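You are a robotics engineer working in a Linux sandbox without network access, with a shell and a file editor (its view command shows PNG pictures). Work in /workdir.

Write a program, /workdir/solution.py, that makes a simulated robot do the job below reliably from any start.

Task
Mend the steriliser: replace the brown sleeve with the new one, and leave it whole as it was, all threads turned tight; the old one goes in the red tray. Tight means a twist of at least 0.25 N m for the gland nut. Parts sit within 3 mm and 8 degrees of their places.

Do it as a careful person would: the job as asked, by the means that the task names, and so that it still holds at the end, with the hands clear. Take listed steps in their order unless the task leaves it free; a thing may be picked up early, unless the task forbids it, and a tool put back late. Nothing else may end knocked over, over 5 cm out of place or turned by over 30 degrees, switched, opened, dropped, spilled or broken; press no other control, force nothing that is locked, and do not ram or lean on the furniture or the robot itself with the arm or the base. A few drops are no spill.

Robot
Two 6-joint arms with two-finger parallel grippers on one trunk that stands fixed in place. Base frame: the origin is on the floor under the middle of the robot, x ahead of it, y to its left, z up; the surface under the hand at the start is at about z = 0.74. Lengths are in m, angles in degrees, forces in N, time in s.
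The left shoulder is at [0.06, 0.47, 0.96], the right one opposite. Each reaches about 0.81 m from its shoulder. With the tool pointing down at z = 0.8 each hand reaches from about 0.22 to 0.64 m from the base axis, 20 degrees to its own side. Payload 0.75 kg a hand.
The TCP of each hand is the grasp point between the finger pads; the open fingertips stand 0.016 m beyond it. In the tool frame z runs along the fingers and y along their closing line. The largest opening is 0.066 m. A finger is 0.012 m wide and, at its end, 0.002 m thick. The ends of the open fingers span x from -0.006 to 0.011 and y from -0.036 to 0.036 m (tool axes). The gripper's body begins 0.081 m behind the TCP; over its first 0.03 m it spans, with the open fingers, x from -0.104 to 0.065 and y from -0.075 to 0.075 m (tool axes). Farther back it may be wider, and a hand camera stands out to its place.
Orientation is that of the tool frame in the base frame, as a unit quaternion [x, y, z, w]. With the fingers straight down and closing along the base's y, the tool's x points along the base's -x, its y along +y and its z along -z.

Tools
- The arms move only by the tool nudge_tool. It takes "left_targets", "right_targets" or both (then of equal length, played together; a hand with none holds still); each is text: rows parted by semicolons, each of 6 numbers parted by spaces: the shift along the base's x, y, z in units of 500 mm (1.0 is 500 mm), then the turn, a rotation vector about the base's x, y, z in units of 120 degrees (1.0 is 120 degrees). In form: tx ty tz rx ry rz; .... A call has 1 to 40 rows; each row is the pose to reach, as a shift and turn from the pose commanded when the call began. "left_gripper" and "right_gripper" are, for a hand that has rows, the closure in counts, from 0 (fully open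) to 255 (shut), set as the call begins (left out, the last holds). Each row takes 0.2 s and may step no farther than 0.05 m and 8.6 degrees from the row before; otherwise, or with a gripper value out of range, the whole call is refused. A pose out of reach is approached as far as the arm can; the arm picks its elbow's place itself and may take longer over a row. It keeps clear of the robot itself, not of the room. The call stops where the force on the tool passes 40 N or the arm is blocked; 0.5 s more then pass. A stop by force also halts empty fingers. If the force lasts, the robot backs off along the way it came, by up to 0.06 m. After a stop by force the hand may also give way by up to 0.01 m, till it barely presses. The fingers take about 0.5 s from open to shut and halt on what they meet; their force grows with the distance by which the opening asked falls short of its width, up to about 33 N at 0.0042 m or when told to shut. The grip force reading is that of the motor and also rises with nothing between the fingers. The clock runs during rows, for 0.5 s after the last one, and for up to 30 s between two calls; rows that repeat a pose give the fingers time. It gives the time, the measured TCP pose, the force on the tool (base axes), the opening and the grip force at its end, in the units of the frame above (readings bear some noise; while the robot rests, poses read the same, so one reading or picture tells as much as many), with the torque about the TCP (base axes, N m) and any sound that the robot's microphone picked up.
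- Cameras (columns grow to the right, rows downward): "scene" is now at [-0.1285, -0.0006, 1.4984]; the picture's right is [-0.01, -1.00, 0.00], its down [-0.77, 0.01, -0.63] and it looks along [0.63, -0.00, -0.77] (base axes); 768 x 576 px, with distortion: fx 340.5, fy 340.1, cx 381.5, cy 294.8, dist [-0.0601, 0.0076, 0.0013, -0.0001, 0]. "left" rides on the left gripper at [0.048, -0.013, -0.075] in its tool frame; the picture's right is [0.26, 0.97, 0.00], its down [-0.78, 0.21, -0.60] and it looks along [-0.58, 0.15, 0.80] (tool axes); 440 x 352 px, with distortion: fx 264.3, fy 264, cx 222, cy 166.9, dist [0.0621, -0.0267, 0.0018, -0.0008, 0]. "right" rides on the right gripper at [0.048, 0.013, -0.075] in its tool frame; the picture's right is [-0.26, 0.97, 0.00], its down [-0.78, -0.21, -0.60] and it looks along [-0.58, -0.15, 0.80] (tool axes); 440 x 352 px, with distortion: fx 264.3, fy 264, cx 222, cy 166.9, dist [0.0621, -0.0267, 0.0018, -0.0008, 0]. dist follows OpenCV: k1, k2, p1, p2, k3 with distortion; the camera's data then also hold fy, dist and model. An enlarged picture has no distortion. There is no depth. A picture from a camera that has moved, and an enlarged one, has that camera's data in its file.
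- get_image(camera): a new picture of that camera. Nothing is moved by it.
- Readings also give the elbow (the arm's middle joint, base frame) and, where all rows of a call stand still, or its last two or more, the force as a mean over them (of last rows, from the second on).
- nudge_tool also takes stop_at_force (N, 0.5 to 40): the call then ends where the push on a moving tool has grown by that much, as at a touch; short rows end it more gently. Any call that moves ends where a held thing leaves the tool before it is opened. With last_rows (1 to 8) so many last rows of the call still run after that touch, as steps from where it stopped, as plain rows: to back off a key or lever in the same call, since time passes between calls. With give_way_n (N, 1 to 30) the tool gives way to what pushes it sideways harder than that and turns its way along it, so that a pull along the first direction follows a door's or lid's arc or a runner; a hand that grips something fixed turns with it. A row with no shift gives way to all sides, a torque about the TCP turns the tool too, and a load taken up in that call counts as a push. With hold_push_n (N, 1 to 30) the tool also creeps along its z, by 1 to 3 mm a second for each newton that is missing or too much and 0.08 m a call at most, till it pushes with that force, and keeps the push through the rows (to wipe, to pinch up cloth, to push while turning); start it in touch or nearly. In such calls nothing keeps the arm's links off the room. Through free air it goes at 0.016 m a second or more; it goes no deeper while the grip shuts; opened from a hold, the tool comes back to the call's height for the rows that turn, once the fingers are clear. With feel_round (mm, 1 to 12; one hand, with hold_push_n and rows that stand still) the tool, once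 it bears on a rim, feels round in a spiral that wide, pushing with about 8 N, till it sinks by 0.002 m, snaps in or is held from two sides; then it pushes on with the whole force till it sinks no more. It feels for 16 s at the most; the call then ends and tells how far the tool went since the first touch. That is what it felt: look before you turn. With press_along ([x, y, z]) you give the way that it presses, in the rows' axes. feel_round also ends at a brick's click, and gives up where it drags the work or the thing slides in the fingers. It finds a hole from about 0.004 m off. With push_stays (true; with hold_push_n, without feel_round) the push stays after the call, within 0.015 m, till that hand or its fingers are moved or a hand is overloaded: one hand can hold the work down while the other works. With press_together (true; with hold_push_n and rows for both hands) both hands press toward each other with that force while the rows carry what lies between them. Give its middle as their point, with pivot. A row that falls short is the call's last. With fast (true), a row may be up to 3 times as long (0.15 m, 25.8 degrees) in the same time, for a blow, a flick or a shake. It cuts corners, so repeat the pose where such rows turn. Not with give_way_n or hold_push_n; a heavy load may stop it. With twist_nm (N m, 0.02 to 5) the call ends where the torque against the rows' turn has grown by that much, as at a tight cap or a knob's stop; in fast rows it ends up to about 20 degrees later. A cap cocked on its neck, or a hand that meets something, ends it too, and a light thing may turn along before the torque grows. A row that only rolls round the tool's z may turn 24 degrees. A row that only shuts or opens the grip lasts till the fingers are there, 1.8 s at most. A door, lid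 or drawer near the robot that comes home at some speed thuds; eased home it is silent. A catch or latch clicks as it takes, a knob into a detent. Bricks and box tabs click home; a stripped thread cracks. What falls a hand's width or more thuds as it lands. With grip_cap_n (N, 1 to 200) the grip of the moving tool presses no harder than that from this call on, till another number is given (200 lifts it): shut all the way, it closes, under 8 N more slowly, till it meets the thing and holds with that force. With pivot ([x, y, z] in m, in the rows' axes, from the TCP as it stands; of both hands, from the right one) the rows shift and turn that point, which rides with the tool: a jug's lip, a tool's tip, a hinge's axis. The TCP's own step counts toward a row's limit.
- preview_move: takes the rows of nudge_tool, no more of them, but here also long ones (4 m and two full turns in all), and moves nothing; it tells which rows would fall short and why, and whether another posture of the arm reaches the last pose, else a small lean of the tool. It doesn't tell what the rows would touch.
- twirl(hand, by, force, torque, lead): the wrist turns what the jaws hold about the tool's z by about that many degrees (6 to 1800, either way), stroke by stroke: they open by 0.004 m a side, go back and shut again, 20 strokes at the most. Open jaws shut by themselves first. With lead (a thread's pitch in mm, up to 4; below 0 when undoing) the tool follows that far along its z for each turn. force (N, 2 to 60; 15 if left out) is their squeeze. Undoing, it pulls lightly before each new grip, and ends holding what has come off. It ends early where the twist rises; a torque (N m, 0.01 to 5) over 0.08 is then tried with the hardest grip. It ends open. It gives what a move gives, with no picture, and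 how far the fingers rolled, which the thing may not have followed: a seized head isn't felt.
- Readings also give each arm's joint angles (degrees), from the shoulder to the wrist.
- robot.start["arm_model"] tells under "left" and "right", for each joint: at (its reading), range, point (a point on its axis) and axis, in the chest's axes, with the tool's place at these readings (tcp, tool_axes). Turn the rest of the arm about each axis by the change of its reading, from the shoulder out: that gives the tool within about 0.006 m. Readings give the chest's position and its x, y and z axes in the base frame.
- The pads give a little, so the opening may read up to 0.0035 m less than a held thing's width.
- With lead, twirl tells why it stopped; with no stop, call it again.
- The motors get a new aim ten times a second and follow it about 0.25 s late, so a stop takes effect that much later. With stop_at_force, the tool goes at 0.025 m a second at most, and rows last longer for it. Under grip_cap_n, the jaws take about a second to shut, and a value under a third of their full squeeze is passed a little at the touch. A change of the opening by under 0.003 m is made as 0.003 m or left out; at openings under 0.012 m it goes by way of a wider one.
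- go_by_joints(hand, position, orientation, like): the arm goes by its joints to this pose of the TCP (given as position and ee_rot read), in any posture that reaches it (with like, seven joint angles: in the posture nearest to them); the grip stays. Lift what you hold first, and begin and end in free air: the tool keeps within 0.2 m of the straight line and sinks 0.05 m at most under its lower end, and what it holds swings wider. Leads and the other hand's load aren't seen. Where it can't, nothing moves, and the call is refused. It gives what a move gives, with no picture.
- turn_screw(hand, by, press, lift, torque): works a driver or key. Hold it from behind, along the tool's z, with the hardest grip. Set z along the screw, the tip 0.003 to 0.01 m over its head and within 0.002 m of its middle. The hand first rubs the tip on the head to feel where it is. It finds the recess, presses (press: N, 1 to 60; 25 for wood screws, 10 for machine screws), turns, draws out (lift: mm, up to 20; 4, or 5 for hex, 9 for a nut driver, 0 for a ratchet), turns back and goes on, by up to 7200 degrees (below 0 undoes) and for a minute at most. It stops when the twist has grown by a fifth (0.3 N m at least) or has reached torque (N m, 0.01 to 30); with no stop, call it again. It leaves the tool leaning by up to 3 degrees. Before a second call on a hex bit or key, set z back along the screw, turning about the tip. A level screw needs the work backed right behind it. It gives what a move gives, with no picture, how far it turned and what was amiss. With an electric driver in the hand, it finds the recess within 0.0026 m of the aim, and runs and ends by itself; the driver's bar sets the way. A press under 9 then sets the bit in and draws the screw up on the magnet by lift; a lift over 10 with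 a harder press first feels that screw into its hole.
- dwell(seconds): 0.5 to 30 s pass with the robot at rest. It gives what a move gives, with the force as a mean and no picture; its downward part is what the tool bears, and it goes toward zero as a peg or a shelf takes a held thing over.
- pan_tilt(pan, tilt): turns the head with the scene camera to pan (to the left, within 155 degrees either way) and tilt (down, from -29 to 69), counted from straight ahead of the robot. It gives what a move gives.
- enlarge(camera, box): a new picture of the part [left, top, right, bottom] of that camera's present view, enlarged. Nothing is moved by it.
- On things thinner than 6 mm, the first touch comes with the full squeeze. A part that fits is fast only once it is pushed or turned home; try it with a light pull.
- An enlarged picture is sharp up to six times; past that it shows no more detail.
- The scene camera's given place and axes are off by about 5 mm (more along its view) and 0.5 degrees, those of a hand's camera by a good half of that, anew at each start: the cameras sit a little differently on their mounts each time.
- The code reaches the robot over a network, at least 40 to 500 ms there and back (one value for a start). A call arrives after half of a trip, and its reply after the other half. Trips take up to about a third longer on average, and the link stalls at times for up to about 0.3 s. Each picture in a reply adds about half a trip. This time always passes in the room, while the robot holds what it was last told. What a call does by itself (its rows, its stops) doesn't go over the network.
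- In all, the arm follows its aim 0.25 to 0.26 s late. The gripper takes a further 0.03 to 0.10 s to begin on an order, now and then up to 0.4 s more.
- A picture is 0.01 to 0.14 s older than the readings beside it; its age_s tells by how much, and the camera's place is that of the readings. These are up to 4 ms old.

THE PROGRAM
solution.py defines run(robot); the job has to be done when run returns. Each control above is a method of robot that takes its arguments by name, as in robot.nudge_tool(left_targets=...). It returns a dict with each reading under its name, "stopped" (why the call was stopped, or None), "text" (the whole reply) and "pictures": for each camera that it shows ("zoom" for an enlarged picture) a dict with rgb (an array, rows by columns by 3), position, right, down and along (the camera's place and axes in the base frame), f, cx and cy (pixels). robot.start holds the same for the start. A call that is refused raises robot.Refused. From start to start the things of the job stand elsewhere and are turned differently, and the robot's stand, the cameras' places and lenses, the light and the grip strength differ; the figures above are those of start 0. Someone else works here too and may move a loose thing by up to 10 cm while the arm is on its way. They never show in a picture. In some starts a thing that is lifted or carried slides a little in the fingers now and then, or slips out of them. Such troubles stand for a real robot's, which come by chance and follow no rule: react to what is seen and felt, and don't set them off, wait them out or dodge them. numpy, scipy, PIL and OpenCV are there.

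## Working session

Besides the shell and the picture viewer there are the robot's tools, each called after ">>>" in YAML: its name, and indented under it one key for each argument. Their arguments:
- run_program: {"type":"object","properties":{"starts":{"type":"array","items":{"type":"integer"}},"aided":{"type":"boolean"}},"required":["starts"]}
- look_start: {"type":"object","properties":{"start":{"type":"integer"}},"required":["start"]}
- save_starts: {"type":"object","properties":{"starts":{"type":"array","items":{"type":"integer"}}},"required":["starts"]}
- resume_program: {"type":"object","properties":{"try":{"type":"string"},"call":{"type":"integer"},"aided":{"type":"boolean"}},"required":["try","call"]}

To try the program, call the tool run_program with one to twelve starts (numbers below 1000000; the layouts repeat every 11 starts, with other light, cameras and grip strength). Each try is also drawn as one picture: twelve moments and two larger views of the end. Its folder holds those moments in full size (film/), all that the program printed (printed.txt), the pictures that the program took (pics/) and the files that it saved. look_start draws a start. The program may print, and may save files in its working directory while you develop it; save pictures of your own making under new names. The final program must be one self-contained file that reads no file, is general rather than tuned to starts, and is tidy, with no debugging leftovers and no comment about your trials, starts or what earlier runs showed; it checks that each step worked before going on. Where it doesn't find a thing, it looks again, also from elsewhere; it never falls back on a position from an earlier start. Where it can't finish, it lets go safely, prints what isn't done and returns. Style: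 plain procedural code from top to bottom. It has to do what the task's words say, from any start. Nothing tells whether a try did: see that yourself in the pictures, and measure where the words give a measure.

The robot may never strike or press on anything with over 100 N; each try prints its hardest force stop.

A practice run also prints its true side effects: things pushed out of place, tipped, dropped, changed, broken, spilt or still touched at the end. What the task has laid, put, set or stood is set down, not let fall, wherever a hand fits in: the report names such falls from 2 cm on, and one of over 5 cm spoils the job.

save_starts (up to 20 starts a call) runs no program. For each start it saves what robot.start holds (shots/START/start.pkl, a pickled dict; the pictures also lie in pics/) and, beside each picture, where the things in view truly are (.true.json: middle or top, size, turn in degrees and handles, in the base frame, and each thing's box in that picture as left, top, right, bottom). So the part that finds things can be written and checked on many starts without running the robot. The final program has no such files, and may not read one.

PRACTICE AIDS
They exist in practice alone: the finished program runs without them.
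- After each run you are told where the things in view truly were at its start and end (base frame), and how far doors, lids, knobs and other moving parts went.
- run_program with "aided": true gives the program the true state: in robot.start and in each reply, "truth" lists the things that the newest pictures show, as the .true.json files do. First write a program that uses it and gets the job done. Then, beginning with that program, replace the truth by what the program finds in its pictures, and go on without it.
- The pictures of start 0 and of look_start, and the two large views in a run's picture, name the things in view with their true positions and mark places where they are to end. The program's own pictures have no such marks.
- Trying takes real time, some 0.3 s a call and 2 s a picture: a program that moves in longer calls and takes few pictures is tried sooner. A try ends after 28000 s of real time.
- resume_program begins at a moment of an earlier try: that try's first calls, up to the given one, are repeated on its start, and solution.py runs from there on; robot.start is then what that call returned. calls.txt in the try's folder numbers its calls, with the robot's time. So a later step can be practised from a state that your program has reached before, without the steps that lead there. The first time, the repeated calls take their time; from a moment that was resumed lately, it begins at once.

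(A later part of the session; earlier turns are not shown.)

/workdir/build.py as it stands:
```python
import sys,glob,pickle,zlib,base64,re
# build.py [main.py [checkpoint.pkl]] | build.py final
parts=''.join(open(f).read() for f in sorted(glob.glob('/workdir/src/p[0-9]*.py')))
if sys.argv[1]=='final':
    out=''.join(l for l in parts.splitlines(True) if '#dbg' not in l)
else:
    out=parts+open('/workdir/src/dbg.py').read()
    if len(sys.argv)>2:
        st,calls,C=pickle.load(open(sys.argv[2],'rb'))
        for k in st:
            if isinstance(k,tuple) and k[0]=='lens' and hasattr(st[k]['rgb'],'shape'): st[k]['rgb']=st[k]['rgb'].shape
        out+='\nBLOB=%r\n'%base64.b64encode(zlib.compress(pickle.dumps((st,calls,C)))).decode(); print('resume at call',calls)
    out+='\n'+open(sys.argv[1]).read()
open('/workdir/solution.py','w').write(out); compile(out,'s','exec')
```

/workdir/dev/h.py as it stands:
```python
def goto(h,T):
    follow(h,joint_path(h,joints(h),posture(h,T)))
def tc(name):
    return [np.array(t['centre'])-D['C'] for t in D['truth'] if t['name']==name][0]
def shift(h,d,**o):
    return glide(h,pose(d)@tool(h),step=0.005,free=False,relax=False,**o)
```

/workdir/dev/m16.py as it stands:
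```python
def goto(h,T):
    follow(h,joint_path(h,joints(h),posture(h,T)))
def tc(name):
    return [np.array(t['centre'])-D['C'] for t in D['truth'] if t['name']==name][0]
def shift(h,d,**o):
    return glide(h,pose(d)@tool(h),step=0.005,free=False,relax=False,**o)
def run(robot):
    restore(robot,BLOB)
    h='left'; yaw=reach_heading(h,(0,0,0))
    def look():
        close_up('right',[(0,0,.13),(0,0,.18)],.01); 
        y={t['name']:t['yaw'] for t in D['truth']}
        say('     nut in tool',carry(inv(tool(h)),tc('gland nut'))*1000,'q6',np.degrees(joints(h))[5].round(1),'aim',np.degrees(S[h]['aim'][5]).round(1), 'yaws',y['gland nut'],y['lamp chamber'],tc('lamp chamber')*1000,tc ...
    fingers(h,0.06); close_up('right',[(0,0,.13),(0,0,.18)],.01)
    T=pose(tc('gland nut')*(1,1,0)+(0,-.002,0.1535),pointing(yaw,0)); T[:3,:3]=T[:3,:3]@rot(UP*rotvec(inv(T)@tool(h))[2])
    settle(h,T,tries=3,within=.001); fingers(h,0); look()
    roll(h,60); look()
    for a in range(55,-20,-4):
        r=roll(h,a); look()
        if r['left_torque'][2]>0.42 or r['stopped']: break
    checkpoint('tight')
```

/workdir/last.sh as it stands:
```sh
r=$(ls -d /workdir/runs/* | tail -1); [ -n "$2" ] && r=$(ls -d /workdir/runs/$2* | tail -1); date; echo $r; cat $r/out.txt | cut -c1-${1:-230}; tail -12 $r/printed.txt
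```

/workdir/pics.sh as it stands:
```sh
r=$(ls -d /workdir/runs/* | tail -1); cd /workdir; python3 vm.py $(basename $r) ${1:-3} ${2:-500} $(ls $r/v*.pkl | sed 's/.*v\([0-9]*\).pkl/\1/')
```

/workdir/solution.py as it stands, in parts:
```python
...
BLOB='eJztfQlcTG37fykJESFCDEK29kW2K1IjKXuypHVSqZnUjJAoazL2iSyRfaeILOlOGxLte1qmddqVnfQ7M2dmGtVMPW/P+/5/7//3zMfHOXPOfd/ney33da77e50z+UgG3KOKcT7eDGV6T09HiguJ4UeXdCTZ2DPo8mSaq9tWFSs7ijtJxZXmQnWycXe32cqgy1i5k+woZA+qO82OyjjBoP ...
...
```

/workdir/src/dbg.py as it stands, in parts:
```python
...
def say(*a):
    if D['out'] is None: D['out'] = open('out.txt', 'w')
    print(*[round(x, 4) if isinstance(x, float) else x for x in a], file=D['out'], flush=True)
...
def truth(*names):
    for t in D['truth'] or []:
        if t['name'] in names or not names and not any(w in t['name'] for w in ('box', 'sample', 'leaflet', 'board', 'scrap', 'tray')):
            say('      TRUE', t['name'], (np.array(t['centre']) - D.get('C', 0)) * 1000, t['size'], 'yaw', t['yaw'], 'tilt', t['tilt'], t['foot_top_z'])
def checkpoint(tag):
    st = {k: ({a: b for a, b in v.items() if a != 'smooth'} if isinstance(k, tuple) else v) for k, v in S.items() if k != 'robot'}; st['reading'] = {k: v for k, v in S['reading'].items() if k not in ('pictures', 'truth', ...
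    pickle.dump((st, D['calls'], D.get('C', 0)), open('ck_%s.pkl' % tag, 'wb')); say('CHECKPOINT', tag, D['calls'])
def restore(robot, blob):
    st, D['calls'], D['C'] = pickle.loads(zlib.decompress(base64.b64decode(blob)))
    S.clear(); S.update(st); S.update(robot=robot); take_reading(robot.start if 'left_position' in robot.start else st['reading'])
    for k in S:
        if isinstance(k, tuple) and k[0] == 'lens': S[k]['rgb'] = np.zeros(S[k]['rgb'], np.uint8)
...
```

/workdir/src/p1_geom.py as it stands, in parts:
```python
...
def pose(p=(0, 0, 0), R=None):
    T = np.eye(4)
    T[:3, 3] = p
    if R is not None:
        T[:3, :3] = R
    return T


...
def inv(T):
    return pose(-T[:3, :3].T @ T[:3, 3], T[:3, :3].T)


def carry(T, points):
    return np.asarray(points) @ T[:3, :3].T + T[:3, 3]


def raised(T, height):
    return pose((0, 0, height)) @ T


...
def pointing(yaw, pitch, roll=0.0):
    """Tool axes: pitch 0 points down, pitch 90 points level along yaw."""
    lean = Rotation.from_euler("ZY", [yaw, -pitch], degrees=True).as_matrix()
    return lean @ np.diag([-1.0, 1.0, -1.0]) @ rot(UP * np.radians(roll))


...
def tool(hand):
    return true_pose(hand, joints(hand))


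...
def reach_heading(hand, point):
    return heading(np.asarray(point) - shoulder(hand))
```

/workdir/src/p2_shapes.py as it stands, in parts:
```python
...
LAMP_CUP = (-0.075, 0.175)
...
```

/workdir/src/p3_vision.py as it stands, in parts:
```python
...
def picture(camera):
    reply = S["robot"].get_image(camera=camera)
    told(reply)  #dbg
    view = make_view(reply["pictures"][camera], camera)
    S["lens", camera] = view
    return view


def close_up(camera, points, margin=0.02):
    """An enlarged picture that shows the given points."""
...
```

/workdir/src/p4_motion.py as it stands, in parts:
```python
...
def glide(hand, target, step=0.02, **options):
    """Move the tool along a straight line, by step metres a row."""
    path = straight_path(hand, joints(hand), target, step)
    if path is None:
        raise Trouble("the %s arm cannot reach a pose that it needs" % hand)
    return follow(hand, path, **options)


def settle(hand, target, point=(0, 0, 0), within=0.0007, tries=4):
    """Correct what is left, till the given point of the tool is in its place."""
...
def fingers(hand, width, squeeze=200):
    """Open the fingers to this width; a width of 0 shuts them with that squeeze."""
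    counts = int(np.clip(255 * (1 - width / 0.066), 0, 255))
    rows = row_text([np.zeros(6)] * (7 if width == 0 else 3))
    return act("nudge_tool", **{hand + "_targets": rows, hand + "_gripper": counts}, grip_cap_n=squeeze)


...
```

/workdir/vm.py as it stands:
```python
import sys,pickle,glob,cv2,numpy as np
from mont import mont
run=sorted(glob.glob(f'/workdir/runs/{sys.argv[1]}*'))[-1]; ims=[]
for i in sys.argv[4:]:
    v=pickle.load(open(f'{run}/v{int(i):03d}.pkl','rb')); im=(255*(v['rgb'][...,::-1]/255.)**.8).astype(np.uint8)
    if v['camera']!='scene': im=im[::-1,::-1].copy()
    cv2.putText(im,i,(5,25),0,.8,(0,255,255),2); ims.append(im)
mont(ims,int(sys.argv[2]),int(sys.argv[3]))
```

>>> resume_program:
  try: "022_start2"
  call: 264
  aided: true

```text
start 2: the program crashed; ended at 543 s after 7 calls; force stops 0; side effects: uv nut is still touched; picture: runs/023_start2/film.png
truly, at the start (base frame, m): new sleeve middle [0.538, 0.267, 0.823], turned 131.0 degrees; gland nut middle [0.436, 0.16, 0.9], turned -90.0 degrees; lamp cover middle [0.436, 0.16, 0.921], turned -90.0 degrees; scrap top [0.406, -0.035, 0.754], turned -90.0 degrees; lamp chamber middle [0.436, 0.16, 0.822], turned -90.0 degrees; red tray middle [0.406, -0.035, 0.765], turned -90.0 degrees; beige work board middle [0.391, 0.16, 0.775], turned -90.0 degrees; blue water sample middle [0.396, -0.195, 0.754], turned -178.0 degrees; steriliser leaflet middle [0.706, 0.232, 0.873], turned -88.0 degrees; brown sample box left front ear middle [0.309, -0.282, 0.741], turned to -0.0 degrees (shut 90.0, open 0.0); brown sample box left side middle [0.399, -0.282, 0.741], turned to 0.0 degrees (shut 90.0, open 0.0); brown sample box left back ear middle [0.487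, -0.282, 0.741], turned to 0.0 degrees (shut 90.0, open 0.0)
truly, at the end (base frame, m): new sleeve middle [0.538, 0.267, 0.823], turned 131.0 degrees; lamp tube middle [0.361, 0.335, 0.824], turned -74.0 degrees; gland nut middle [0.437, 0.163, 0.901], turned -128.0 degrees; lamp cover middle [0.309, 0.22, 0.766], turned -96.0 degrees; brown sleeve middle [0.437, 0.163, 0.842], turned -88.0 degrees; scrap top [0.406, -0.035, 0.754], turned -90.0 degrees; lamp chamber middle [0.437, 0.163, 0.822], turned -91.0 degrees; beige work board middle [0.391, 0.16, 0.775], turned -90.0 degrees; red tray middle [0.406, -0.035, 0.765], turned -90.0 degrees; blue water sample middle [0.396, -0.195, 0.754], turned -178.0 degrees; steriliser leaflet middle [0.706, 0.232, 0.873], turned -88.0 degrees; brown sample box left side middle [0.399, -0.282, 0.741], turned to 0.0 degrees (shut 90.0, open 0.0); brown sample box left back ear middle [0.487, -0.282, 0.741], turned to 0.0 degrees (shut 90.0, open 0.0); brown sample box left front ear middle [0.309, -0.282, 0.741], turned to -0.0 degrees (shut 90.0, open 0.0); brown sample box left lid wing middle [0.573, -0.292, 0.741], turned to 0.0 degrees (shut 90.0, open 0.0); brown sample box middle [0.399, -0.385, 0.741], turned -90.0 degrees
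truly, parts that move: brown sample box left front ear turns from 90 (shut) to 0 (open) degrees: -0 at the start, -0 to -0 on the way, -0 at the end; brown sample box left side turns from 90 (shut) to 0 (open) degrees: 0 at the start, 0 to 0 on the way, 0 at the end; brown sample box left back ear turns from 90 (shut) to 0 (open) degrees: 0 at the start, 0 to 0 on the way, 0 at the end; brown sample box left lid wing turns from 90 (shut) to 0 (open) degrees: 0 at the start, 0 to 0 on the way, 0 at the end
Traceback (most recent call last):
  File "solution.py", line 851, in run
    settle(h,T,tries=3,within=.001); fingers(h,0); look()
                                                   ~~~~^^
  File "solution.py", line 847, in look
    y={t['name']:t['yaw'] for t in D['truth']}
                 ~^^^^^^^
KeyError: 'yaw'
```

```bash
cd /workdir && sh last.sh 290 | grep -v "TRUE lamp"
```

```text
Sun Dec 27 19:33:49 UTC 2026
/workdir/runs/023_start2
  #265 t533 nudge_ l {'left_gripper': 23, 'grip_cap_n': 200} p [ -0.5   2.4 143.4] F [1.0, -0.9, 0.0] Tz -0.03 o 0.0602 0.1
settle left [ 1.51 -1.4  10.13] [-0.49 -0.16 -0.  ] [ 0.05 -1.15 -0.26 -0.12 -0.19  0.13] 0.8781
  #267 t536 nudge_ l  p [  1.2   1.9 148.4] F [2.4, -1.6, -1.2] Tz 0.06 o 0.0602 0.1
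settle left [-0.2  -0.88  5.12] [-0.43 -0.07  0.01] [ 0.04 -1.37 -0.39  0.03 -0.    0.08] 1.0581
  #268 t538 nudge_ l  p [  1.5   2.  154.2] F [-2.0, 1.3, -1.0] Tz -0.01 o 0.0602 0.1
settle left [-0.54 -1.   -0.73] [ 0.17 -0.14  0.01] [ 0.15 -1.33 -0.39 -0.08 -0.04  0.22] 1.0246
  #269 t540 nudge_ l  p [  0.9  -1.1 154.7] F [-3.5, 2.7, -1.7] Tz -0.01 o 0.0602 0.1
  #270 t542 nudge_ l {'left_gripper': 255, 'grip_cap_n': 200} p [  1.1  -1.1 154.9] F [1.1, -0.4, 0.6] Tz -0.02 o 0.0448 27.2
Traceback (most recent call last):
  File "solution.py", line 851, in run
    settle(h,T,tries=3,within=.001); fingers(h,0); look()
                                                   ~~~~^^
  File "solution.py", line 847, in look
    y={t['name']:t['yaw'] for t in D['truth']}
                 ~^^^^^^^
KeyError: 'yaw'
```

```bash
cd /workdir && sed -i "s/y={t\['name'\]:t\['yaw'\] for/y={t['name']:t.get('yaw') for/" dev/m16.py && python3 build.py dev/m16.py runs/022_start2/ck_s2.pkl
```

```text
resume at call 264
```

>>> resume_program:
  try: "022_start2"
  call: 264
  aided: true

```text
start 2: the program ran to its end; ended at 566 s after 30 calls; force stops 0; side effects: uv nut is still touched; picture: runs/024_start2/film.png
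truly, at the start (base frame, m): new sleeve middle [0.538, 0.267, 0.823], turned 131.0 degrees; gland nut middle [0.436, 0.16, 0.9], turned -90.0 degrees; lamp cover middle [0.436, 0.16, 0.921], turned -90.0 degrees; scrap top [0.406, -0.035, 0.754], turned -90.0 degrees; lamp chamber middle [0.436, 0.16, 0.822], turned -90.0 degrees; red tray middle [0.406, -0.035, 0.765], turned -90.0 degrees; beige work board middle [0.391, 0.16, 0.775], turned -90.0 degrees; blue water sample middle [0.396, -0.195, 0.754], turned -178.0 degrees; steriliser leaflet middle [0.706, 0.232, 0.873], turned -88.0 degrees; brown sample box left front ear middle [0.309, -0.282, 0.741], turned to -0.0 degrees (shut 90.0, open 0.0); brown sample box left side middle [0.399, -0.282, 0.741], turned to 0.0 degrees (shut 90.0, open 0.0); brown sample box left back ear middle [0.487, -0.282, 0.741], turned to 0.0 degrees (shut 90.0, open 0.0)
truly, at the end (base frame, m): new sleeve middle [0.538, 0.267, 0.823], turned 131.0 degrees; lamp tube middle [0.361, 0.335, 0.824], turned -74.0 degrees; gland nut middle [0.438, 0.162, 0.9], turned 90.0 degrees; lamp cover middle [0.309, 0.22, 0.766], turned -96.0 degrees; brown sleeve middle [0.439, 0.163, 0.842], turned -90.0 degrees; scrap top [0.406, -0.035, 0.754], turned -90.0 degrees; lamp chamber middle [0.438, 0.162, 0.822], turned -93.0 degrees; beige work board middle [0.391, 0.16, 0.775], turned -90.0 degrees; red tray middle [0.406, -0.035, 0.765], turned -90.0 degrees; blue water sample middle [0.396, -0.195, 0.754], turned -178.0 degrees; steriliser leaflet middle [0.706, 0.232, 0.873], turned -88.0 degrees; brown sample box left side middle [0.399, -0.282, 0.741], turned to 0.0 degrees (shut 90.0, open 0.0); brown sample box left back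 ear middle [0.487, -0.282, 0.741], turned to 0.0 degrees (shut 90.0, open 0.0); brown sample box left front ear middle [0.309, -0.282, 0.741], turned to -0.0 degrees (shut 90.0, open 0.0); brown sample box left lid wing middle [0.573, -0.292, 0.741], turned to 0.0 degrees (shut 90.0, open 0.0); brown sample box middle [0.399, -0.385, 0.741], turned -90.0 degrees
truly, parts that move: brown sample box left front ear turns from 90 (shut) to 0 (open) degrees: -0 at the start, -0 to -0 on the way, -0 at the end; brown sample box left side turns from 90 (shut) to 0 (open) degrees: 0 at the start, 0 to 0 on the way, 0 at the end; brown sample box left back ear turns from 90 (shut) to 0 (open) degrees: 0 at the start, 0 to 0 on the way, 0 at the end; brown sample box left lid wing turns from 90 (shut) to 0 (open) degrees: 0 at the start, 0 to 0 on the way, 0 at the end
```

```bash
cd /workdir && sh last.sh 290 | grep -v "TRUE lamp" | tail -n +9
```

```text
  #269 t540 nudge_ l {'left_gripper': 255, 'grip_cap_n': 200} p [  0.7  -0.  155.1] F [1.3, -2.2, 0.3] Tz -0.01 o 0.0448 26.5
     nut in tool [-2.46 -1.8   4.13] q6 159.5 aim 159.5 yaws -128.0 -91.0 [ 1.  3. 72.] 0.151
  #271 t543 nudge_ l  p [ -0.2   0.1 154.6] F [-3.5, 1.3, -0.3] Tz 0.1 o 0.0448 26.8
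     nut in tool [-1.83  1.35  4.62] q6 60.7 aim 60.0 yaws 133.0 -91.0 [ 1.  2. 72.] 0.15
  #273 t545 nudge_ l  p [ -0.1   0.2 154.6] F [-4.6, 1.7, -0.1] Tz 0.07 o 0.0448 26.8
     nut in tool [-2.54  1.15  4.62] q6 55.6 aim 55.0 yaws 128.0 -91.0 [ 2.  2. 72.] 0.15
  #275 t547 nudge_ l  p [ -0.1   0.2 154.5] F [-4.8, 2.4, 0.4] Tz 0.05 o 0.0448 26.8
     nut in tool [-2.45  1.33  4.52] q6 51.5 aim 51.0 yaws 124.0 -91.0 [ 2.  2. 72.] 0.15
  #277 t549 nudge_ l  p [ -0.1   0.3 154.5] F [-5.0, 3.0, 0.2] Tz 0.08 o 0.0448 26.8
     nut in tool [-2.34  1.4   4.52] q6 47.6 aim 47.0 yaws 120.0 -91.0 [ 2.  2. 72.] 0.15
  #279 t551 nudge_ l  p [  0.    0.4 154.5] F [-1.5, 1.0, -0.4] Tz 0.06 o 0.0448 27.3
     nut in tool [-2.12  1.47  4.52] q6 43.5 aim 43.0 yaws 116.0 -91.0 [ 2.  2. 72.] 0.15
  #281 t553 nudge_ l  p [ -0.    0.4 154.5] F [-3.9, 3.0, 0.7] Tz 0.03 o 0.0448 27.0
     nut in tool [-2.02  1.6   4.51] q6 39.6 aim 39.0 yaws 112.0 -91.0 [ 2.  2. 72.] 0.15
  #283 t555 nudge_ l  p [  0.    0.5 154.5] F [-1.7, 2.0, 0.1] Tz 0.08 o 0.0448 26.8
     nut in tool [-1.91  1.65  4.51] q6 35.4 aim 35.0 yaws 108.0 -91.0 [ 2.  2. 72.] 0.15
  #285 t557 nudge_ l  p [  0.1   0.5 154.5] F [-4.1, 2.2, 0.7] Tz 0.15 o 0.0448 27.5
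     nut in tool [-1.69  1.76  4.53] q6 31.8 aim 31.0 yaws 104.0 -91.0 [ 2.  2. 72.] 0.15
  #287 t559 nudge_ l  p [  0.2   0.5 154.5] F [-3.7, 3.1, 1.6] Tz 0.2 o 0.0448 27.6
     nut in tool [-1.47  1.85  4.52] q6 27.9 aim 27.0 yaws 100.0 -91.0 [ 2.  2. 72.] 0.15
  #289 t561 nudge_ l  p [  0.3   0.5 154.5] F [-3.5, 1.8, -1.6] Tz 0.3 o 0.0448 26.7
     nut in tool [-1.26  1.91  4.53] q6 24.5 aim 23.0 yaws 97.0 -91.0 [ 2.  2. 72.] 0.15
  #291 t563 nudge_ l  p [  0.3   0.6 154.5] F [0.5, -0.4, 0.7] Tz 0.39 o 0.0448 27.5
     nut in tool [-1.17  1.88  4.51] q6 20.8 aim 19.0 yaws 93.0 -91.0 [ 2.  2. 72.] 0.15
  #293 t565 nudge_ l  p [  0.6   0.8 154.6] F [-2.1, 1.2, 0.5] Tz 0.46 o 0.0448 27.2
     nut in tool [-0.83  1.66  4.62] q6 17.0 aim 15.0 yaws 90.0 -93.0 [ 2.  2. 72.] 0.15
CHECKPOINT tight 294
```

```bash
cd /workdir && cat dev/h.py > dev/m17.py && cat >> dev/m17.py <<'EOF'
def run(robot):
    restore(robot,BLOB)
    h='left'; yaw=reach_heading(h,(0,0,0)); G=pose((0,0,-0.009))
    fingers(h,0.066); glide(h,raised(tool(h),0.12),step=.03); close_up('right',[(0,0,.13),(0,0,.18)],.01); truth('gland nut','lamp chamber')
    L=np.array(LAMP_CUP+(0.140,)); ly=reach_heading(h,L)
    T=pose(L,pointing(ly,40))@G
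    goto(h,raised(T,0.12)); glide(h,raised(T,0.05)); picture(h); truth('lamp tube'); fingers(h,0.05)
    T=pose(tc('lamp tube')*(1,1,0)+(0,0,.140),pointing(ly,40))@G
    glide(h,T,step=.01); settle(h,T,tries=3,within=.001); fingers(h,0); close_up('scene',[L,L-(0,0,.1)]); truth('lamp tube')
    glide(h,raised(T,0.20),step=.015); close_up('scene',[L+(0,0,.2),L+(0,0,.03)]); truth('lamp tube')
    c=tc('lamp tube'); mid=carry(inv(tool(h)),c); tip=carry(inv(tool(h)),c-(0,0,.074))
    P=pose((0,0,.33),pointing(yaw,40))@G
    goto(h,P); close_up('right',[(0,0,.14),(0,0,.22)],.01); truth('lamp tube','gland nut')
    c=tc('lamp tube'); n=tc('gland nut'); tip=carry(inv(tool(h)),c-(0,0,.074))
    P=pose((n-c)*(1,1,0)+(0,0,.172-(c[2]-.074)))@tool(h)
    glide(h,P); settle(h,P,tip,tries=2,within=.001); close_up('right',[(0,0,.14),(0,0,.22)],.01); picture(h); truth('lamp tube','gland nut')
    checkpoint('lampover')
    for z in (-.015,-.06,-.128,-.136,-.141):
        glide(h,raised(P,z),step=0.005,free=False,relax=False); say('tip',carry(tool(h),tip)*1000)
        close_up('right',[(0,0,.14),(0,0,.2)],.01); truth('lamp tube')
    fingers(h,0.05); glide(h,raised(tool(h),0.08)); close_up('right',[(0,0,.14),(0,0,.2)],.01); truth('lamp tube')
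    checkpoint('lampin')
    fingers(h,0.066)
    n=np.array([-.127,.06,0]); ny=reach_heading(h,n)
    N=pose(n+(0,0,.021),pointing(ny,0))
    goto(h,raised(N,0.24)); glide(h,raised(N,0.07),step=.03); picture(h); truth('lamp cover')
    N[:2,3]=tc('lamp cover')[:2]
    glide(h,N,step=.01); settle(h,N,tries=2,within=.001); fingers(h,0)
    glide(h,raised(N,0.21),step=.03)
    T=pose((0.001,0.001,0.212),pointing(yaw,0)); goto(h,raised(T,.02)); glide(h,T); settle(h,T,tries=2,within=.001); close_up('right',[(0,0,.14),(0,0,.23)],.01); truth('lamp cover','gland nut')
    checkpoint('coverover')
    for z in (.195,.186,.182,.179,.176,.173,.170,.167):
        T[2,3]=z; r=glide(h,T,step=.003,free=False,relax=False); close_up('right',[(0,0,.14),(0,0,.2)],.01); truth('lamp cover')
        if 'click' in r['text'] or r['stopped']: break
    fingers(h,0.066); glide(h,raised(T,0.08)); close_up('right',[(0,0,.14),(0,0,.2)],.01); truth()
EOF
python3 build.py dev/m17.py runs/024_start2/ck_tight.pkl
```

```text
resume at call 294
```

>>> resume_program:
  try: "024_start2"
  call: 294
  aided: true

```text
start 2: the program ran to its end; ended at 684 s after 63 calls; force stops 0; side effects: none; picture: runs/025_start2/film.png
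truly, at the start (base frame, m): new sleeve middle [0.538, 0.267, 0.823], turned 131.0 degrees; gland nut middle [0.436, 0.16, 0.9], turned -90.0 degrees; lamp cover middle [0.436, 0.16, 0.921], turned -90.0 degrees; scrap top [0.406, -0.035, 0.754], turned -90.0 degrees; lamp chamber middle [0.436, 0.16, 0.822], turned -90.0 degrees; red tray middle [0.406, -0.035, 0.765], turned -90.0 degrees; beige work board middle [0.391, 0.16, 0.775], turned -90.0 degrees; blue water sample middle [0.396, -0.195, 0.754], turned -178.0 degrees; steriliser leaflet middle [0.706, 0.232, 0.873], turned -88.0 degrees; brown sample box left front ear middle [0.309, -0.282, 0.741], turned to -0.0 degrees (shut 90.0, open 0.0); brown sample box left side middle [0.399, -0.282, 0.741], turned to 0.0 degrees (shut 90.0, open 0.0); brown sample box left back ear middle [0.487, -0.282, 0.741], turned to 0.0 degrees (shut 90.0, open 0.0)
truly, at the end (base frame, m): new sleeve middle [0.538, 0.267, 0.823], turned 131.0 degrees; gland nut middle [0.438, 0.162, 0.9], turned 90.0 degrees; lamp cover middle [0.439, 0.162, 0.922], turned -92.0 degrees; scrap top [0.406, -0.035, 0.754], turned -90.0 degrees; red tray middle [0.406, -0.035, 0.765], turned -90.0 degrees; lamp chamber middle [0.438, 0.162, 0.822], turned -93.0 degrees; blue water sample middle [0.396, -0.195, 0.754], turned -178.0 degrees; beige work board middle [0.391, 0.16, 0.775], turned -90.0 degrees; brown sample box left side middle [0.399, -0.282, 0.741], turned to 0.0 degrees (shut 90.0, open 0.0); steriliser leaflet middle [0.706, 0.232, 0.873], turned -88.0 degrees; brown sample box left back ear middle [0.487, -0.282, 0.741], turned to 0.0 degrees (shut 90.0, open 0.0); brown sample box left front ear middle [0.309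, -0.282, 0.741], turned to -0.0 degrees (shut 90.0, open 0.0); brown sample box left lid wing middle [0.573, -0.292, 0.741], turned to 0.0 degrees (shut 90.0, open 0.0); brown sample box middle [0.399, -0.385, 0.741], turned -90.0 degrees; brown sample box back wall middle [0.488, -0.385, 0.741], turned to -0.0 degrees (shut 90.0, open 0.0); brown sample box front wall middle [0.311, -0.385, 0.741], turned to -0.0 degrees (shut 90.0, open 0.0)
truly, parts that move: brown sample box left front ear turns from 90 (shut) to 0 (open) degrees: -0 at the start, -0 to -0 on the way, -0 at the end; brown sample box left side turns from 90 (shut) to 0 (open) degrees: 0 at the start, 0 to 0 on the way, 0 at the end; brown sample box left back ear turns from 90 (shut) to 0 (open) degrees: 0 at the start, 0 to 0 on the way, 0 at the end; brown sample box left lid wing turns from 90 (shut) to 0 (open) degrees: 0 at the start, 0 to 0 on the way, 0 at the end; brown sample box back wall turns from 90 (shut) to 0 (open) degrees: -0 at the start, -0 to -0 on the way, -0 at the end; brown sample box front wall turns from 90 (shut) to 0 (open) degrees: -0 at the start, -0 to -0 on the way, -0 at the end
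```

```bash
cd /workdir && sh last.sh 200 | grep -v "^settle"; sh pics.sh 5 300
```

```text
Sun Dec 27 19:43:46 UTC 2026
/workdir/runs/025_start2
  #295 t568 nudge_ l {'left_gripper': 0, 'grip_cap_n': 200} p [  1.1   0.8 154.9] F [0.3, 0.6, -0.3] Tz 0.04 o 0.0659 0.1
  #296 t570 nudge_ l  p [  1.6   1.7 276.3] F [1.0, 0.8, -0.9] Tz 0.0 o 0.0659 0.1
      TRUE gland nut [  2.   2. 150.] [0.046, 0.046, 0.026] yaw 90.0 tilt 0 [0.887, 0.913]
      TRUE lamp chamber [ 2.  2. 72.] [0.13, 0.1, 0.145] yaw -93.0 tilt 0 [0.75, 0.895]
  #298 t575 nudge_ l  p [-82.  177.1 271.1] F [1.5, -0.8, 2.2] Tz 0.02 o 0.0659 0.0
  #299 t578 nudge_ l  p [-80.1 178.4 195.3] F [1.0, -0.3, 1.3] Tz 0.0 o 0.0659 0.0
      TRUE lamp tube [-75. 175.  74.] [0.028, 0.028, 0.148] yaw -74.0 tilt 0 [0.75, 0.898]
  #301 t581 nudge_ l {'left_gripper': 61, 'grip_cap_n': 200} p [-80.4 178.4 194.9] F [1.1, -0.9, 0.9] Tz 0.0 o 0.05 0.0
  #302 t583 nudge_ l  p [-80.6 176.2 146.6] F [0.6, -0.2, 1.2] Tz -0.01 o 0.05 0.0
  #303 t586 nudge_ l  p [-79.3 178.1 149. ] F [0.7, -0.7, -0.4] Tz -0.01 o 0.05 0.1
  #304 t588 nudge_ l  p [-80.4 177.1 145.3] F [-0.9, 0.3, -0.7] Tz -0.04 o 0.05 0.1
  #305 t590 nudge_ l {'left_gripper': 255, 'grip_cap_n': 200} p [-80.  176.8 146.1] F [-1.7, -0.7, 0.0] Tz -0.03 o 0.0266 27.2
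      TRUE lamp tube [-74. 175.  75.] [0.028, 0.028, 0.148] yaw -74.0 tilt 0 [0.75, 0.899]
  #307 t596 nudge_ l  p [-80.7 179.8 348.1] F [-0.7, 0.1, -2.0] Tz -0.01 o 0.0266 27.0
      TRUE lamp tube [-74. 178. 270.] [0.028, 0.028, 0.148] yaw -69.0 tilt 0 [0.946, 1.094]
  #309 t600 nudge_ l  p [ -2.9   3.5 334.2] F [-2.9, 2.8, -2.8] Tz 0.01 o 0.0266 26.9
      TRUE lamp tube [  2.   1. 255.] [0.028, 0.028, 0.148] yaw -85.0 tilt 1 [0.931, 1.08]
      TRUE gland nut [  2.   2. 150.] [0.046, 0.046, 0.026] yaw 90.0 tilt 0 [0.887, 0.913]
  #311 t602 nudge_ l  p [ -2.9   4.5 325.4] F [-1.2, 0.6, 0.1] Tz -0.01 o 0.0266 27.2
      TRUE lamp tube [  2.   2. 246.] [0.028, 0.028, 0.148] yaw -85.0 tilt 1 [0.922, 1.071]
      TRUE gland nut [  2.   2. 150.] [0.046, 0.046, 0.026] yaw 90.0 tilt 0 [0.887, 0.913]
CHECKPOINT lampover 313
  #314 t606 nudge_ l  p [ -2.4   5.  309.8] F [1.0, -1.1, 1.9] Tz 0.0 o 0.0266 26.4
tip [  2.99   2.72 156.53]
      TRUE lamp tube [  3.   3. 230.] [0.028, 0.028, 0.148] yaw -85.0 tilt 1 [0.906, 1.055]
  #316 t610 nudge_ l  p [ -3.1   5.2 265. ] F [1.4, -0.5, 2.3] Tz 0.01 o 0.0266 27.4
tip [  2.54   2.85 111.8 ]
      TRUE lamp tube [  2.   3. 186.] [0.028, 0.028, 0.148] yaw -85.0 tilt 1 [0.861, 1.01]
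  #318 t615 nudge_ l  p [ -2.7   4.8 196.9] F [1.9, -0.5, 1.7] Tz -0.03 o 0.0266 27.3
tip [ 2.14  2.32 43.71]
      TRUE lamp tube [  2.   3. 118.] [0.028, 0.028, 0.148] yaw -85.0 tilt 1 [0.793, 0.942]
  #320 t617 nudge_ l  p [ -3.    4.5 188.4] F [0.9, -0.1, 2.3] Tz 0.04 o 0.0266 27.0
tip [ 1.93  2.3  35.12]
      TRUE lamp tube [  2.   2. 109.] [0.028, 0.028, 0.148] yaw -85.0 tilt 1 [0.785, 0.933]
  #322 t620 nudge_ l  p [ -2.4   3.8 186.1] F [0.6, 0.2, 3.8] Tz 0.0 o 0.0266 26.7
tip [ 3.58  0.85 32.93]
      TRUE lamp tube [  3.   1. 107.] [0.028, 0.028, 0.148] yaw -85.0 tilt 0 [0.783, 0.931]
  #324 t624 nudge_ l {'left_gripper': 61, 'grip_cap_n': 200} p [ -2.    4.2 186.1] F [0.1, -0.2, 0.1] Tz 0.01 o 0.0505 0.0
  #325 t626 nudge_ l  p [ -2.4   4.9 261. ] F [-1.3, 1.4, -2.8] Tz -0.01 o 0.0505 0.1
      TRUE lamp tube [  4.   2. 107.] [0.028, 0.028, 0.148] yaw -86.0 tilt 0 [0.783, 0.931]
CHECKPOINT lampin 326
  #327 t629 nudge_ l {'left_gripper': 0, 'grip_cap_n': 200} p [ -1.8   4.7 262.5] F [0.5, 0.3, -1.2] Tz 0.04 o 0.0655 0.0
  #328 t632 nudge_ l  p [-125.    58.1  261.6] F [-0.9, 1.9, -3.3] Tz -0.04 o 0.0655 0.1
  #329 t636 nudge_ l  p [-127.3   59.7   93.8] F [0.6, -0.3, 1.0] Tz -0.03 o 0.0655 0.0
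      TRUE lamp cover [-127.   60.   16.] [0.042, 0.042, 0.033] yaw -96.0 tilt 0 [0.75, 0.783]
  #331 t640 nudge_ l  p [-128.    59.9   21.9] F [0.1, -0.5, 1.6] Tz 0.02 o 0.0655 0.1
  #332 t641 nudge_ l  p [-126.7   61.2   19.5] F [-1.8, 0.4, 1.4] Tz 0.02 o 0.0655 0.1
  #333 t643 nudge_ l  p [-125.6   59.5   20.5] F [-0.2, 0.2, -1.3] Tz 0.0 o 0.0655 0.1
  #334 t646 nudge_ l {'left_gripper': 255, 'grip_cap_n': 200} p [-125.    58.5   21.1] F [1.4, -0.3, 0.8] Tz 0.01 o 0.0407 27.0
  #335 t649 nudge_ l  p [-126.5   60.5  229.9] F [-1.8, 1.4, -2.8] Tz 0.03 o 0.0407 27.1
  #336 t652 nudge_ l  p [  0.7   0.9 232.3] F [-3.8, 2.7, -1.3] Tz 0.02 o 0.0407 26.8
  #337 t654 nudge_ l  p [  1.4   1.2 211. ] F [1.7, -2.6, 1.0] Tz -0.03 o 0.0407 26.7
      TRUE gland nut [  2.   2. 150.] [0.046, 0.046, 0.026] yaw 90.0 tilt 0 [0.887, 0.913]
      TRUE lamp cover [  2.   3. 206.] [0.042, 0.042, 0.033] yaw -91.0 tilt 0 [0.939, 0.973]
CHECKPOINT coverover 338
  #339 t658 nudge_ l  p [  0.9   0.7 195.9] F [0.9, -1.0, 1.3] Tz 0.01 o 0.0407 26.8
      TRUE lamp cover [  1.   3. 191.] [0.042, 0.042, 0.033] yaw -91.0 tilt 0 [0.924, 0.958]
  #341 t661 nudge_ l  p [  0.3   0.1 186.5] F [2.0, -1.0, 2.2] Tz -0.03 o 0.0407 27.1
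      TRUE lamp cover [  0.   2. 182.] [0.042, 0.042, 0.033] yaw -91.0 tilt 0 [0.915, 0.948]
  #343 t663 nudge_ l  p [  0.7  -0.  182.2] F [1.6, -1.2, 3.1] Tz 0.01 o 0.0407 26.8
      TRUE lamp cover [  1.   2. 177.] [0.042, 0.042, 0.033] yaw -91.0 tilt 0 [0.911, 0.944]
  #345 t666 nudge_ l  p [  1.6   0.4 179.6] F [4.9, -4.2, 1.7] Tz 0.0 o 0.0407 27.4
      TRUE lamp cover [  2.   3. 175.] [0.042, 0.042, 0.033] yaw -91.0 tilt 0 [0.908, 0.942]
  #347 t668 nudge_ l  p [  1.8   0.5 176.3] F [-0.4, 0.4, 1.8] Tz 0.0 o 0.0407 27.3
      TRUE lamp cover [  2.   3. 172.] [0.042, 0.042, 0.033] yaw -91.0 tilt 0 [0.905, 0.938]
  #349 t671 nudge_ l  p [  2.1   0.4 176. ] F [1.4, -0.5, 11.3] Tz 0.0 o 0.0407 26.8
      TRUE lamp cover [  2.   3. 172.] [0.042, 0.042, 0.033] yaw -91.0 tilt 0 [0.905, 0.938]
  #351 t674 nudge_ l  p [  2.3   0.  176.1] F [0.9, -0.2, 11.7] Tz -0.01 o 0.0407 27.0
      TRUE lamp cover [  2.   2. 171.] [0.042, 0.042, 0.033] yaw -91.0 tilt 1 [0.905, 0.938]
  #353 t676 nudge_ l  p [  2.7  -0.4 176. ] F [0.8, -0.2, 17.6] Tz 0.0 o 0.0407 26.5
      TRUE lamp cover [  3.   2. 171.] [0.042, 0.042, 0.033] yaw -92.0 tilt 0 [0.905, 0.938]
  #355 t680 nudge_ l {'left_gripper': 0, 'grip_cap_n': 200} p [  2.9   0.  176.2] F [0.1, -0.8, 0.4] Tz -0.02 o 0.0655 0.0
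  #356 t683 nudge_ l  p [  1.5   0.3 243.2] F [-3.2, 1.5, -2.3] Tz 0.02 o 0.0655 0.0
      TRUE new sleeve [102. 107.  73.] [0.031, 0.031, 0.146] yaw 131.0 tilt 0 [0.75, 0.896]
      TRUE lamp tube [  4.   2. 107.] [0.028, 0.028, 0.148] yaw -86.0 tilt 0 [0.783, 0.931]
      TRUE gland nut [  2.   2. 150.] [0.046, 0.046, 0.026] yaw 90.0 tilt 0 [0.887, 0.913]
      TRUE lamp cover [  3.   2. 172.] [0.042, 0.042, 0.033] yaw -92.0 tilt 0 [0.905, 0.938]
      TRUE brown sleeve [ 3.  3. 92.] [0.031, 0.031, 0.146] yaw -90.0 tilt 0 [0.769, 0.915]
      TRUE lamp chamber [ 2.  2. 72.] [0.13, 0.1, 0.145] yaw -93.0 tilt 0 [0.75, 0.895]
```

View /workdir/pics/m.png

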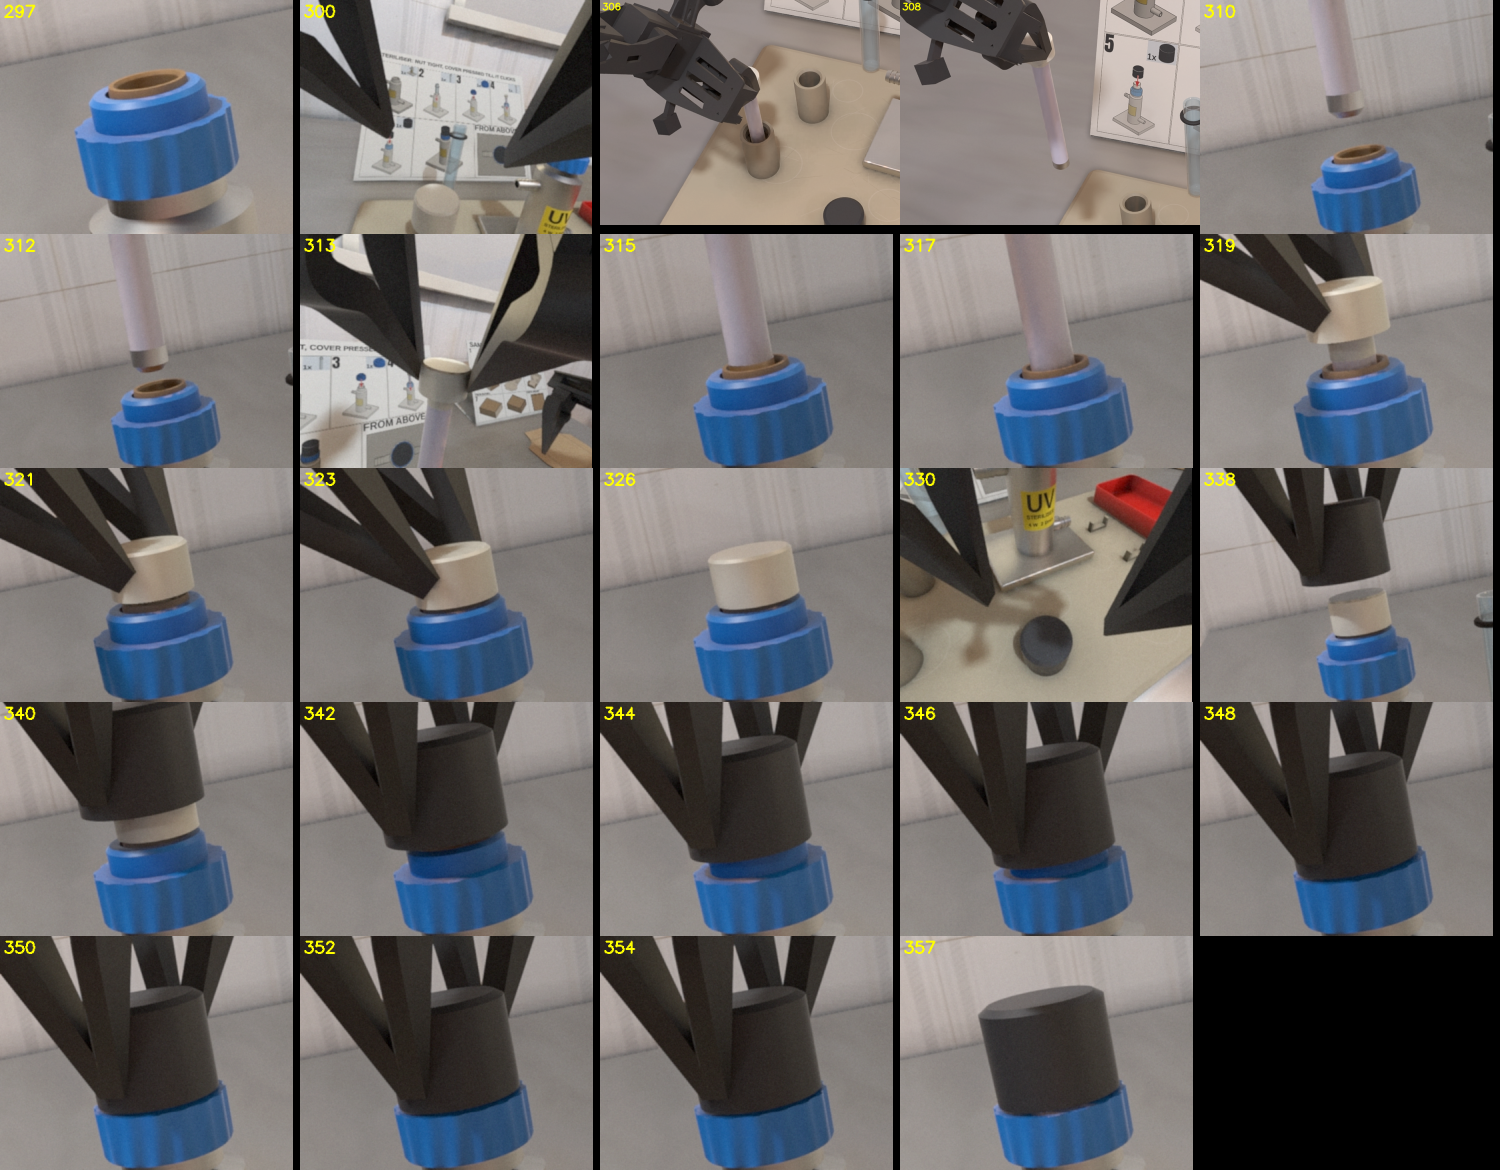

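```bash
cd /workdir && cat dev/h.py > dev/m18.py && cat >> dev/m18.py <<'EOF'
def run(robot):
    restore(robot,BLOB)
    h='left'; yaw=reach_heading(h,(0,0,0))
    T=pose((0.001,0.001,0.212),pointing(yaw,0))
    for z in (.182,.176,.171,.167,.164,.161,.158,.155,.152):
        T[2,3]=z; r=glide(h,T,step=.003,free=False,relax=False); close_up('right',[(0,0,.14),(0,0,.2)],.01); truth('lamp cover'); say(r['left_torque'])
        if 'click' in r['text'] or r['stopped']: break
    fingers(h,0.066); glide(h,raised(tool(h),0.08)); close_up('right',[(0,0,.14),(0,0,.2)],.01); truth()
EOF
python3 build.py dev/m18.py runs/025_start2/ck_coverover.pkl
```

```text
resume at call 338
```

>>> resume_program:
  try: "025_start2"
  call: 338
  aided: true

```text
start 2: the program ran to its end; ended at 689 s after 21 calls; force stops 0; side effects: none; picture: runs/026_start2/film.png
truly, at the start (base frame, m): new sleeve middle [0.538, 0.267, 0.823], turned 131.0 degrees; gland nut middle [0.436, 0.16, 0.9], turned -90.0 degrees; lamp cover middle [0.436, 0.16, 0.921], turned -90.0 degrees; scrap top [0.406, -0.035, 0.754], turned -90.0 degrees; lamp chamber middle [0.436, 0.16, 0.822], turned -90.0 degrees; red tray middle [0.406, -0.035, 0.765], turned -90.0 degrees; beige work board middle [0.391, 0.16, 0.775], turned -90.0 degrees; blue water sample middle [0.396, -0.195, 0.754], turned -178.0 degrees; steriliser leaflet middle [0.706, 0.232, 0.873], turned -88.0 degrees; brown sample box left front ear middle [0.309, -0.282, 0.741], turned to -0.0 degrees (shut 90.0, open 0.0); brown sample box left side middle [0.399, -0.282, 0.741], turned to 0.0 degrees (shut 90.0, open 0.0); brown sample box left back ear middle [0.487, -0.282, 0.741], turned to 0.0 degrees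 (shut 90.0, open 0.0)
truly, at the end (base frame, m): new sleeve middle [0.539, 0.267, 0.823], turned 131.0 degrees; gland nut middle [0.439, 0.162, 0.9], turned 89.0 degrees; lamp cover middle [0.439, 0.162, 0.921], turned -93.0 degrees; brown sleeve middle [0.44, 0.162, 0.842], turned -90.0 degrees; scrap top [0.406, -0.035, 0.754], turned -90.0 degrees; lamp chamber middle [0.439, 0.162, 0.822], turned -93.0 degrees; red tray middle [0.406, -0.035, 0.765], turned -90.0 degrees; beige work board middle [0.392, 0.16, 0.775], turned -90.0 degrees; blue water sample middle [0.396, -0.195, 0.754], turned -178.0 degrees; steriliser leaflet middle [0.706, 0.232, 0.873], turned -88.0 degrees; brown sample box left side middle [0.399, -0.282, 0.741], turned to 0.0 degrees (shut 90.0, open 0.0); brown sample box left back ear middle [0.487, -0.282, 0.741], turned to 0.0 degrees (shut 90.0, open 0.0); brown sample box left front ear middle [0.309, -0.282, 0.741], turned to -0.0 degrees (shut 90.0, open 0.0); brown sample box left lid wing middle [0.573, -0.292, 0.741], turned to 0.0 degrees (shut 90.0, open 0.0); brown sample box middle [0.399, -0.385, 0.741], turned -90.0 degrees; brown sample box back wall middle [0.488, -0.385, 0.741], turned to -0.0 degrees (shut 90.0, open 0.0)
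truly, parts that move: brown sample box left front ear turns from 90 (shut) to 0 (open) degrees: -0 at the start, -0 to -0 on the way, -0 at the end; brown sample box left side turns from 90 (shut) to 0 (open) degrees: 0 at the start, 0 to 0 on the way, 0 at the end; brown sample box left back ear turns from 90 (shut) to 0 (open) degrees: 0 at the start, 0 to 0 on the way, 0 at the end; brown sample box left lid wing turns from 90 (shut) to 0 (open) degrees: 0 at the start, 0 to 0 on the way, 0 at the end; brown sample box back wall turns from 90 (shut) to 0 (open) degrees: -0 at the start, -0 to -0 on the way, -0 at the end
```

```bash
cd /workdir && sh last.sh 260 | grep -v "^settle"; sh pics.sh 5 300
```

```text
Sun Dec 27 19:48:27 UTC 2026
/workdir/runs/026_start2
  #339 t658 nudge_ l  p [  0.9   1.3 182.1] F [1.6, -1.5, 1.8] Tz 0.02 o 0.0405 27.4
      TRUE lamp cover [  2.   3. 178.] [0.042, 0.042, 0.033] yaw -92.0 tilt 0 [0.911, 0.944]
[0.11, 0.13, 0.02]
  #341 t660 nudge_ l  p [  1.2   0.4 175.9] F [2.8, 0.3, 2.6] Tz 0.0 o 0.0405 27.3
      TRUE lamp cover [  2.   2. 172.] [0.042, 0.042, 0.033] yaw -92.0 tilt 0 [0.905, 0.938]
[0.11, 0.08, 0.0]
  #343 t663 nudge_ l  p [  1.8   0.  175.6] F [2.1, -0.9, 15.3] Tz 0.03 o 0.0405 26.8
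      TRUE lamp cover [  3.   2. 171.] [0.042, 0.042, 0.033] yaw -92.0 tilt 0 [0.905, 0.938]
[0.13, 0.16, 0.03]
  #345 t666 nudge_ l  p [  2.1   0.  175.5] F [0.4, 0.5, 17.2] Tz 0.0 o 0.0405 27.0
      TRUE lamp cover [  3.   2. 171.] [0.042, 0.042, 0.033] yaw -92.0 tilt 1 [0.905, 0.938]
[0.15, 0.17, 0.0]
  #347 t669 nudge_ l  p [  2.3  -0.1 175.3] F [-1.5, 2.0, 18.9] Tz 0.01 o 0.0405 26.9
      TRUE lamp cover [  3.   2. 171.] [0.042, 0.042, 0.033] yaw -92.0 tilt 0 [0.905, 0.938]
[0.16, 0.22, 0.01]
  #349 t672 nudge_ l  p [  2.1   0.4 174.3] F [-1.6, 2.2, 19.6] Tz 0.03 o 0.0405 27.0 heard: snap
      TRUE lamp cover [  3.   2. 170.] [0.042, 0.042, 0.033] yaw -92.0 tilt 0 [0.904, 0.937]
[0.19, 0.14, 0.03]
  #351 t675 nudge_ l  p [  2.2   0.3 174.2] F [-3.3, 2.9, 21.7] Tz 0.05 o 0.0405 26.4
      TRUE lamp cover [  3.   2. 170.] [0.042, 0.042, 0.033] yaw -92.0 tilt 0 [0.904, 0.937]
[0.2, 0.15, 0.05]
  #353 t679 nudge_ l  p [  2.5   0.1 174. ] F [-3.8, 3.0, 23.7] Tz 0.1 o 0.0405 26.2
      TRUE lamp cover [  3.   2. 170.] [0.042, 0.042, 0.033] yaw -92.0 tilt 0 [0.904, 0.937]
[0.24, 0.1, 0.1]
  #355 t683 nudge_ l  p [  2.6   0.2 173.7] F [-4.8, 4.0, 25.2] Tz 0.04 o 0.0405 27.1
      TRUE lamp cover [  3.   2. 170.] [0.042, 0.042, 0.033] yaw -93.0 tilt 0 [0.904, 0.937]
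[0.2, 0.08, 0.04]
  #357 t685 nudge_ l {'left_gripper': 0, 'grip_cap_n': 200} p [  1.1   1.2 151.9] F [0.7, -1.0, 1.2] Tz 0.01 o 0.0659 0.0
  #358 t688 nudge_ l  p [  2.2   1.  225.7] F [1.1, -1.2, -0.6] Tz 0.0 o 0.0659 0.0
      TRUE new sleeve [103. 107.  73.] [0.031, 0.031, 0.146] yaw 131.0 tilt 0 [0.75, 0.896]
      TRUE lamp tube [  3.   1. 107.] [0.028, 0.028, 0.148] yaw -89.0 tilt 0 [0.783, 0.931]
      TRUE gland nut [  3.   2. 150.] [0.046, 0.046, 0.026] yaw 89.0 tilt 0 [0.887, 0.913]
      TRUE lamp cover [  3.   2. 171.] [0.042, 0.042, 0.033] yaw -93.0 tilt 0 [0.904, 0.937]
      TRUE brown sleeve [ 4.  2. 92.] [0.031, 0.031, 0.146] yaw -90.0 tilt 0 [0.769, 0.915]
      TRUE lamp chamber [ 3.  2. 72.] [0.13, 0.1, 0.145] yaw -93.0 tilt 0 [0.75, 0.895]
```

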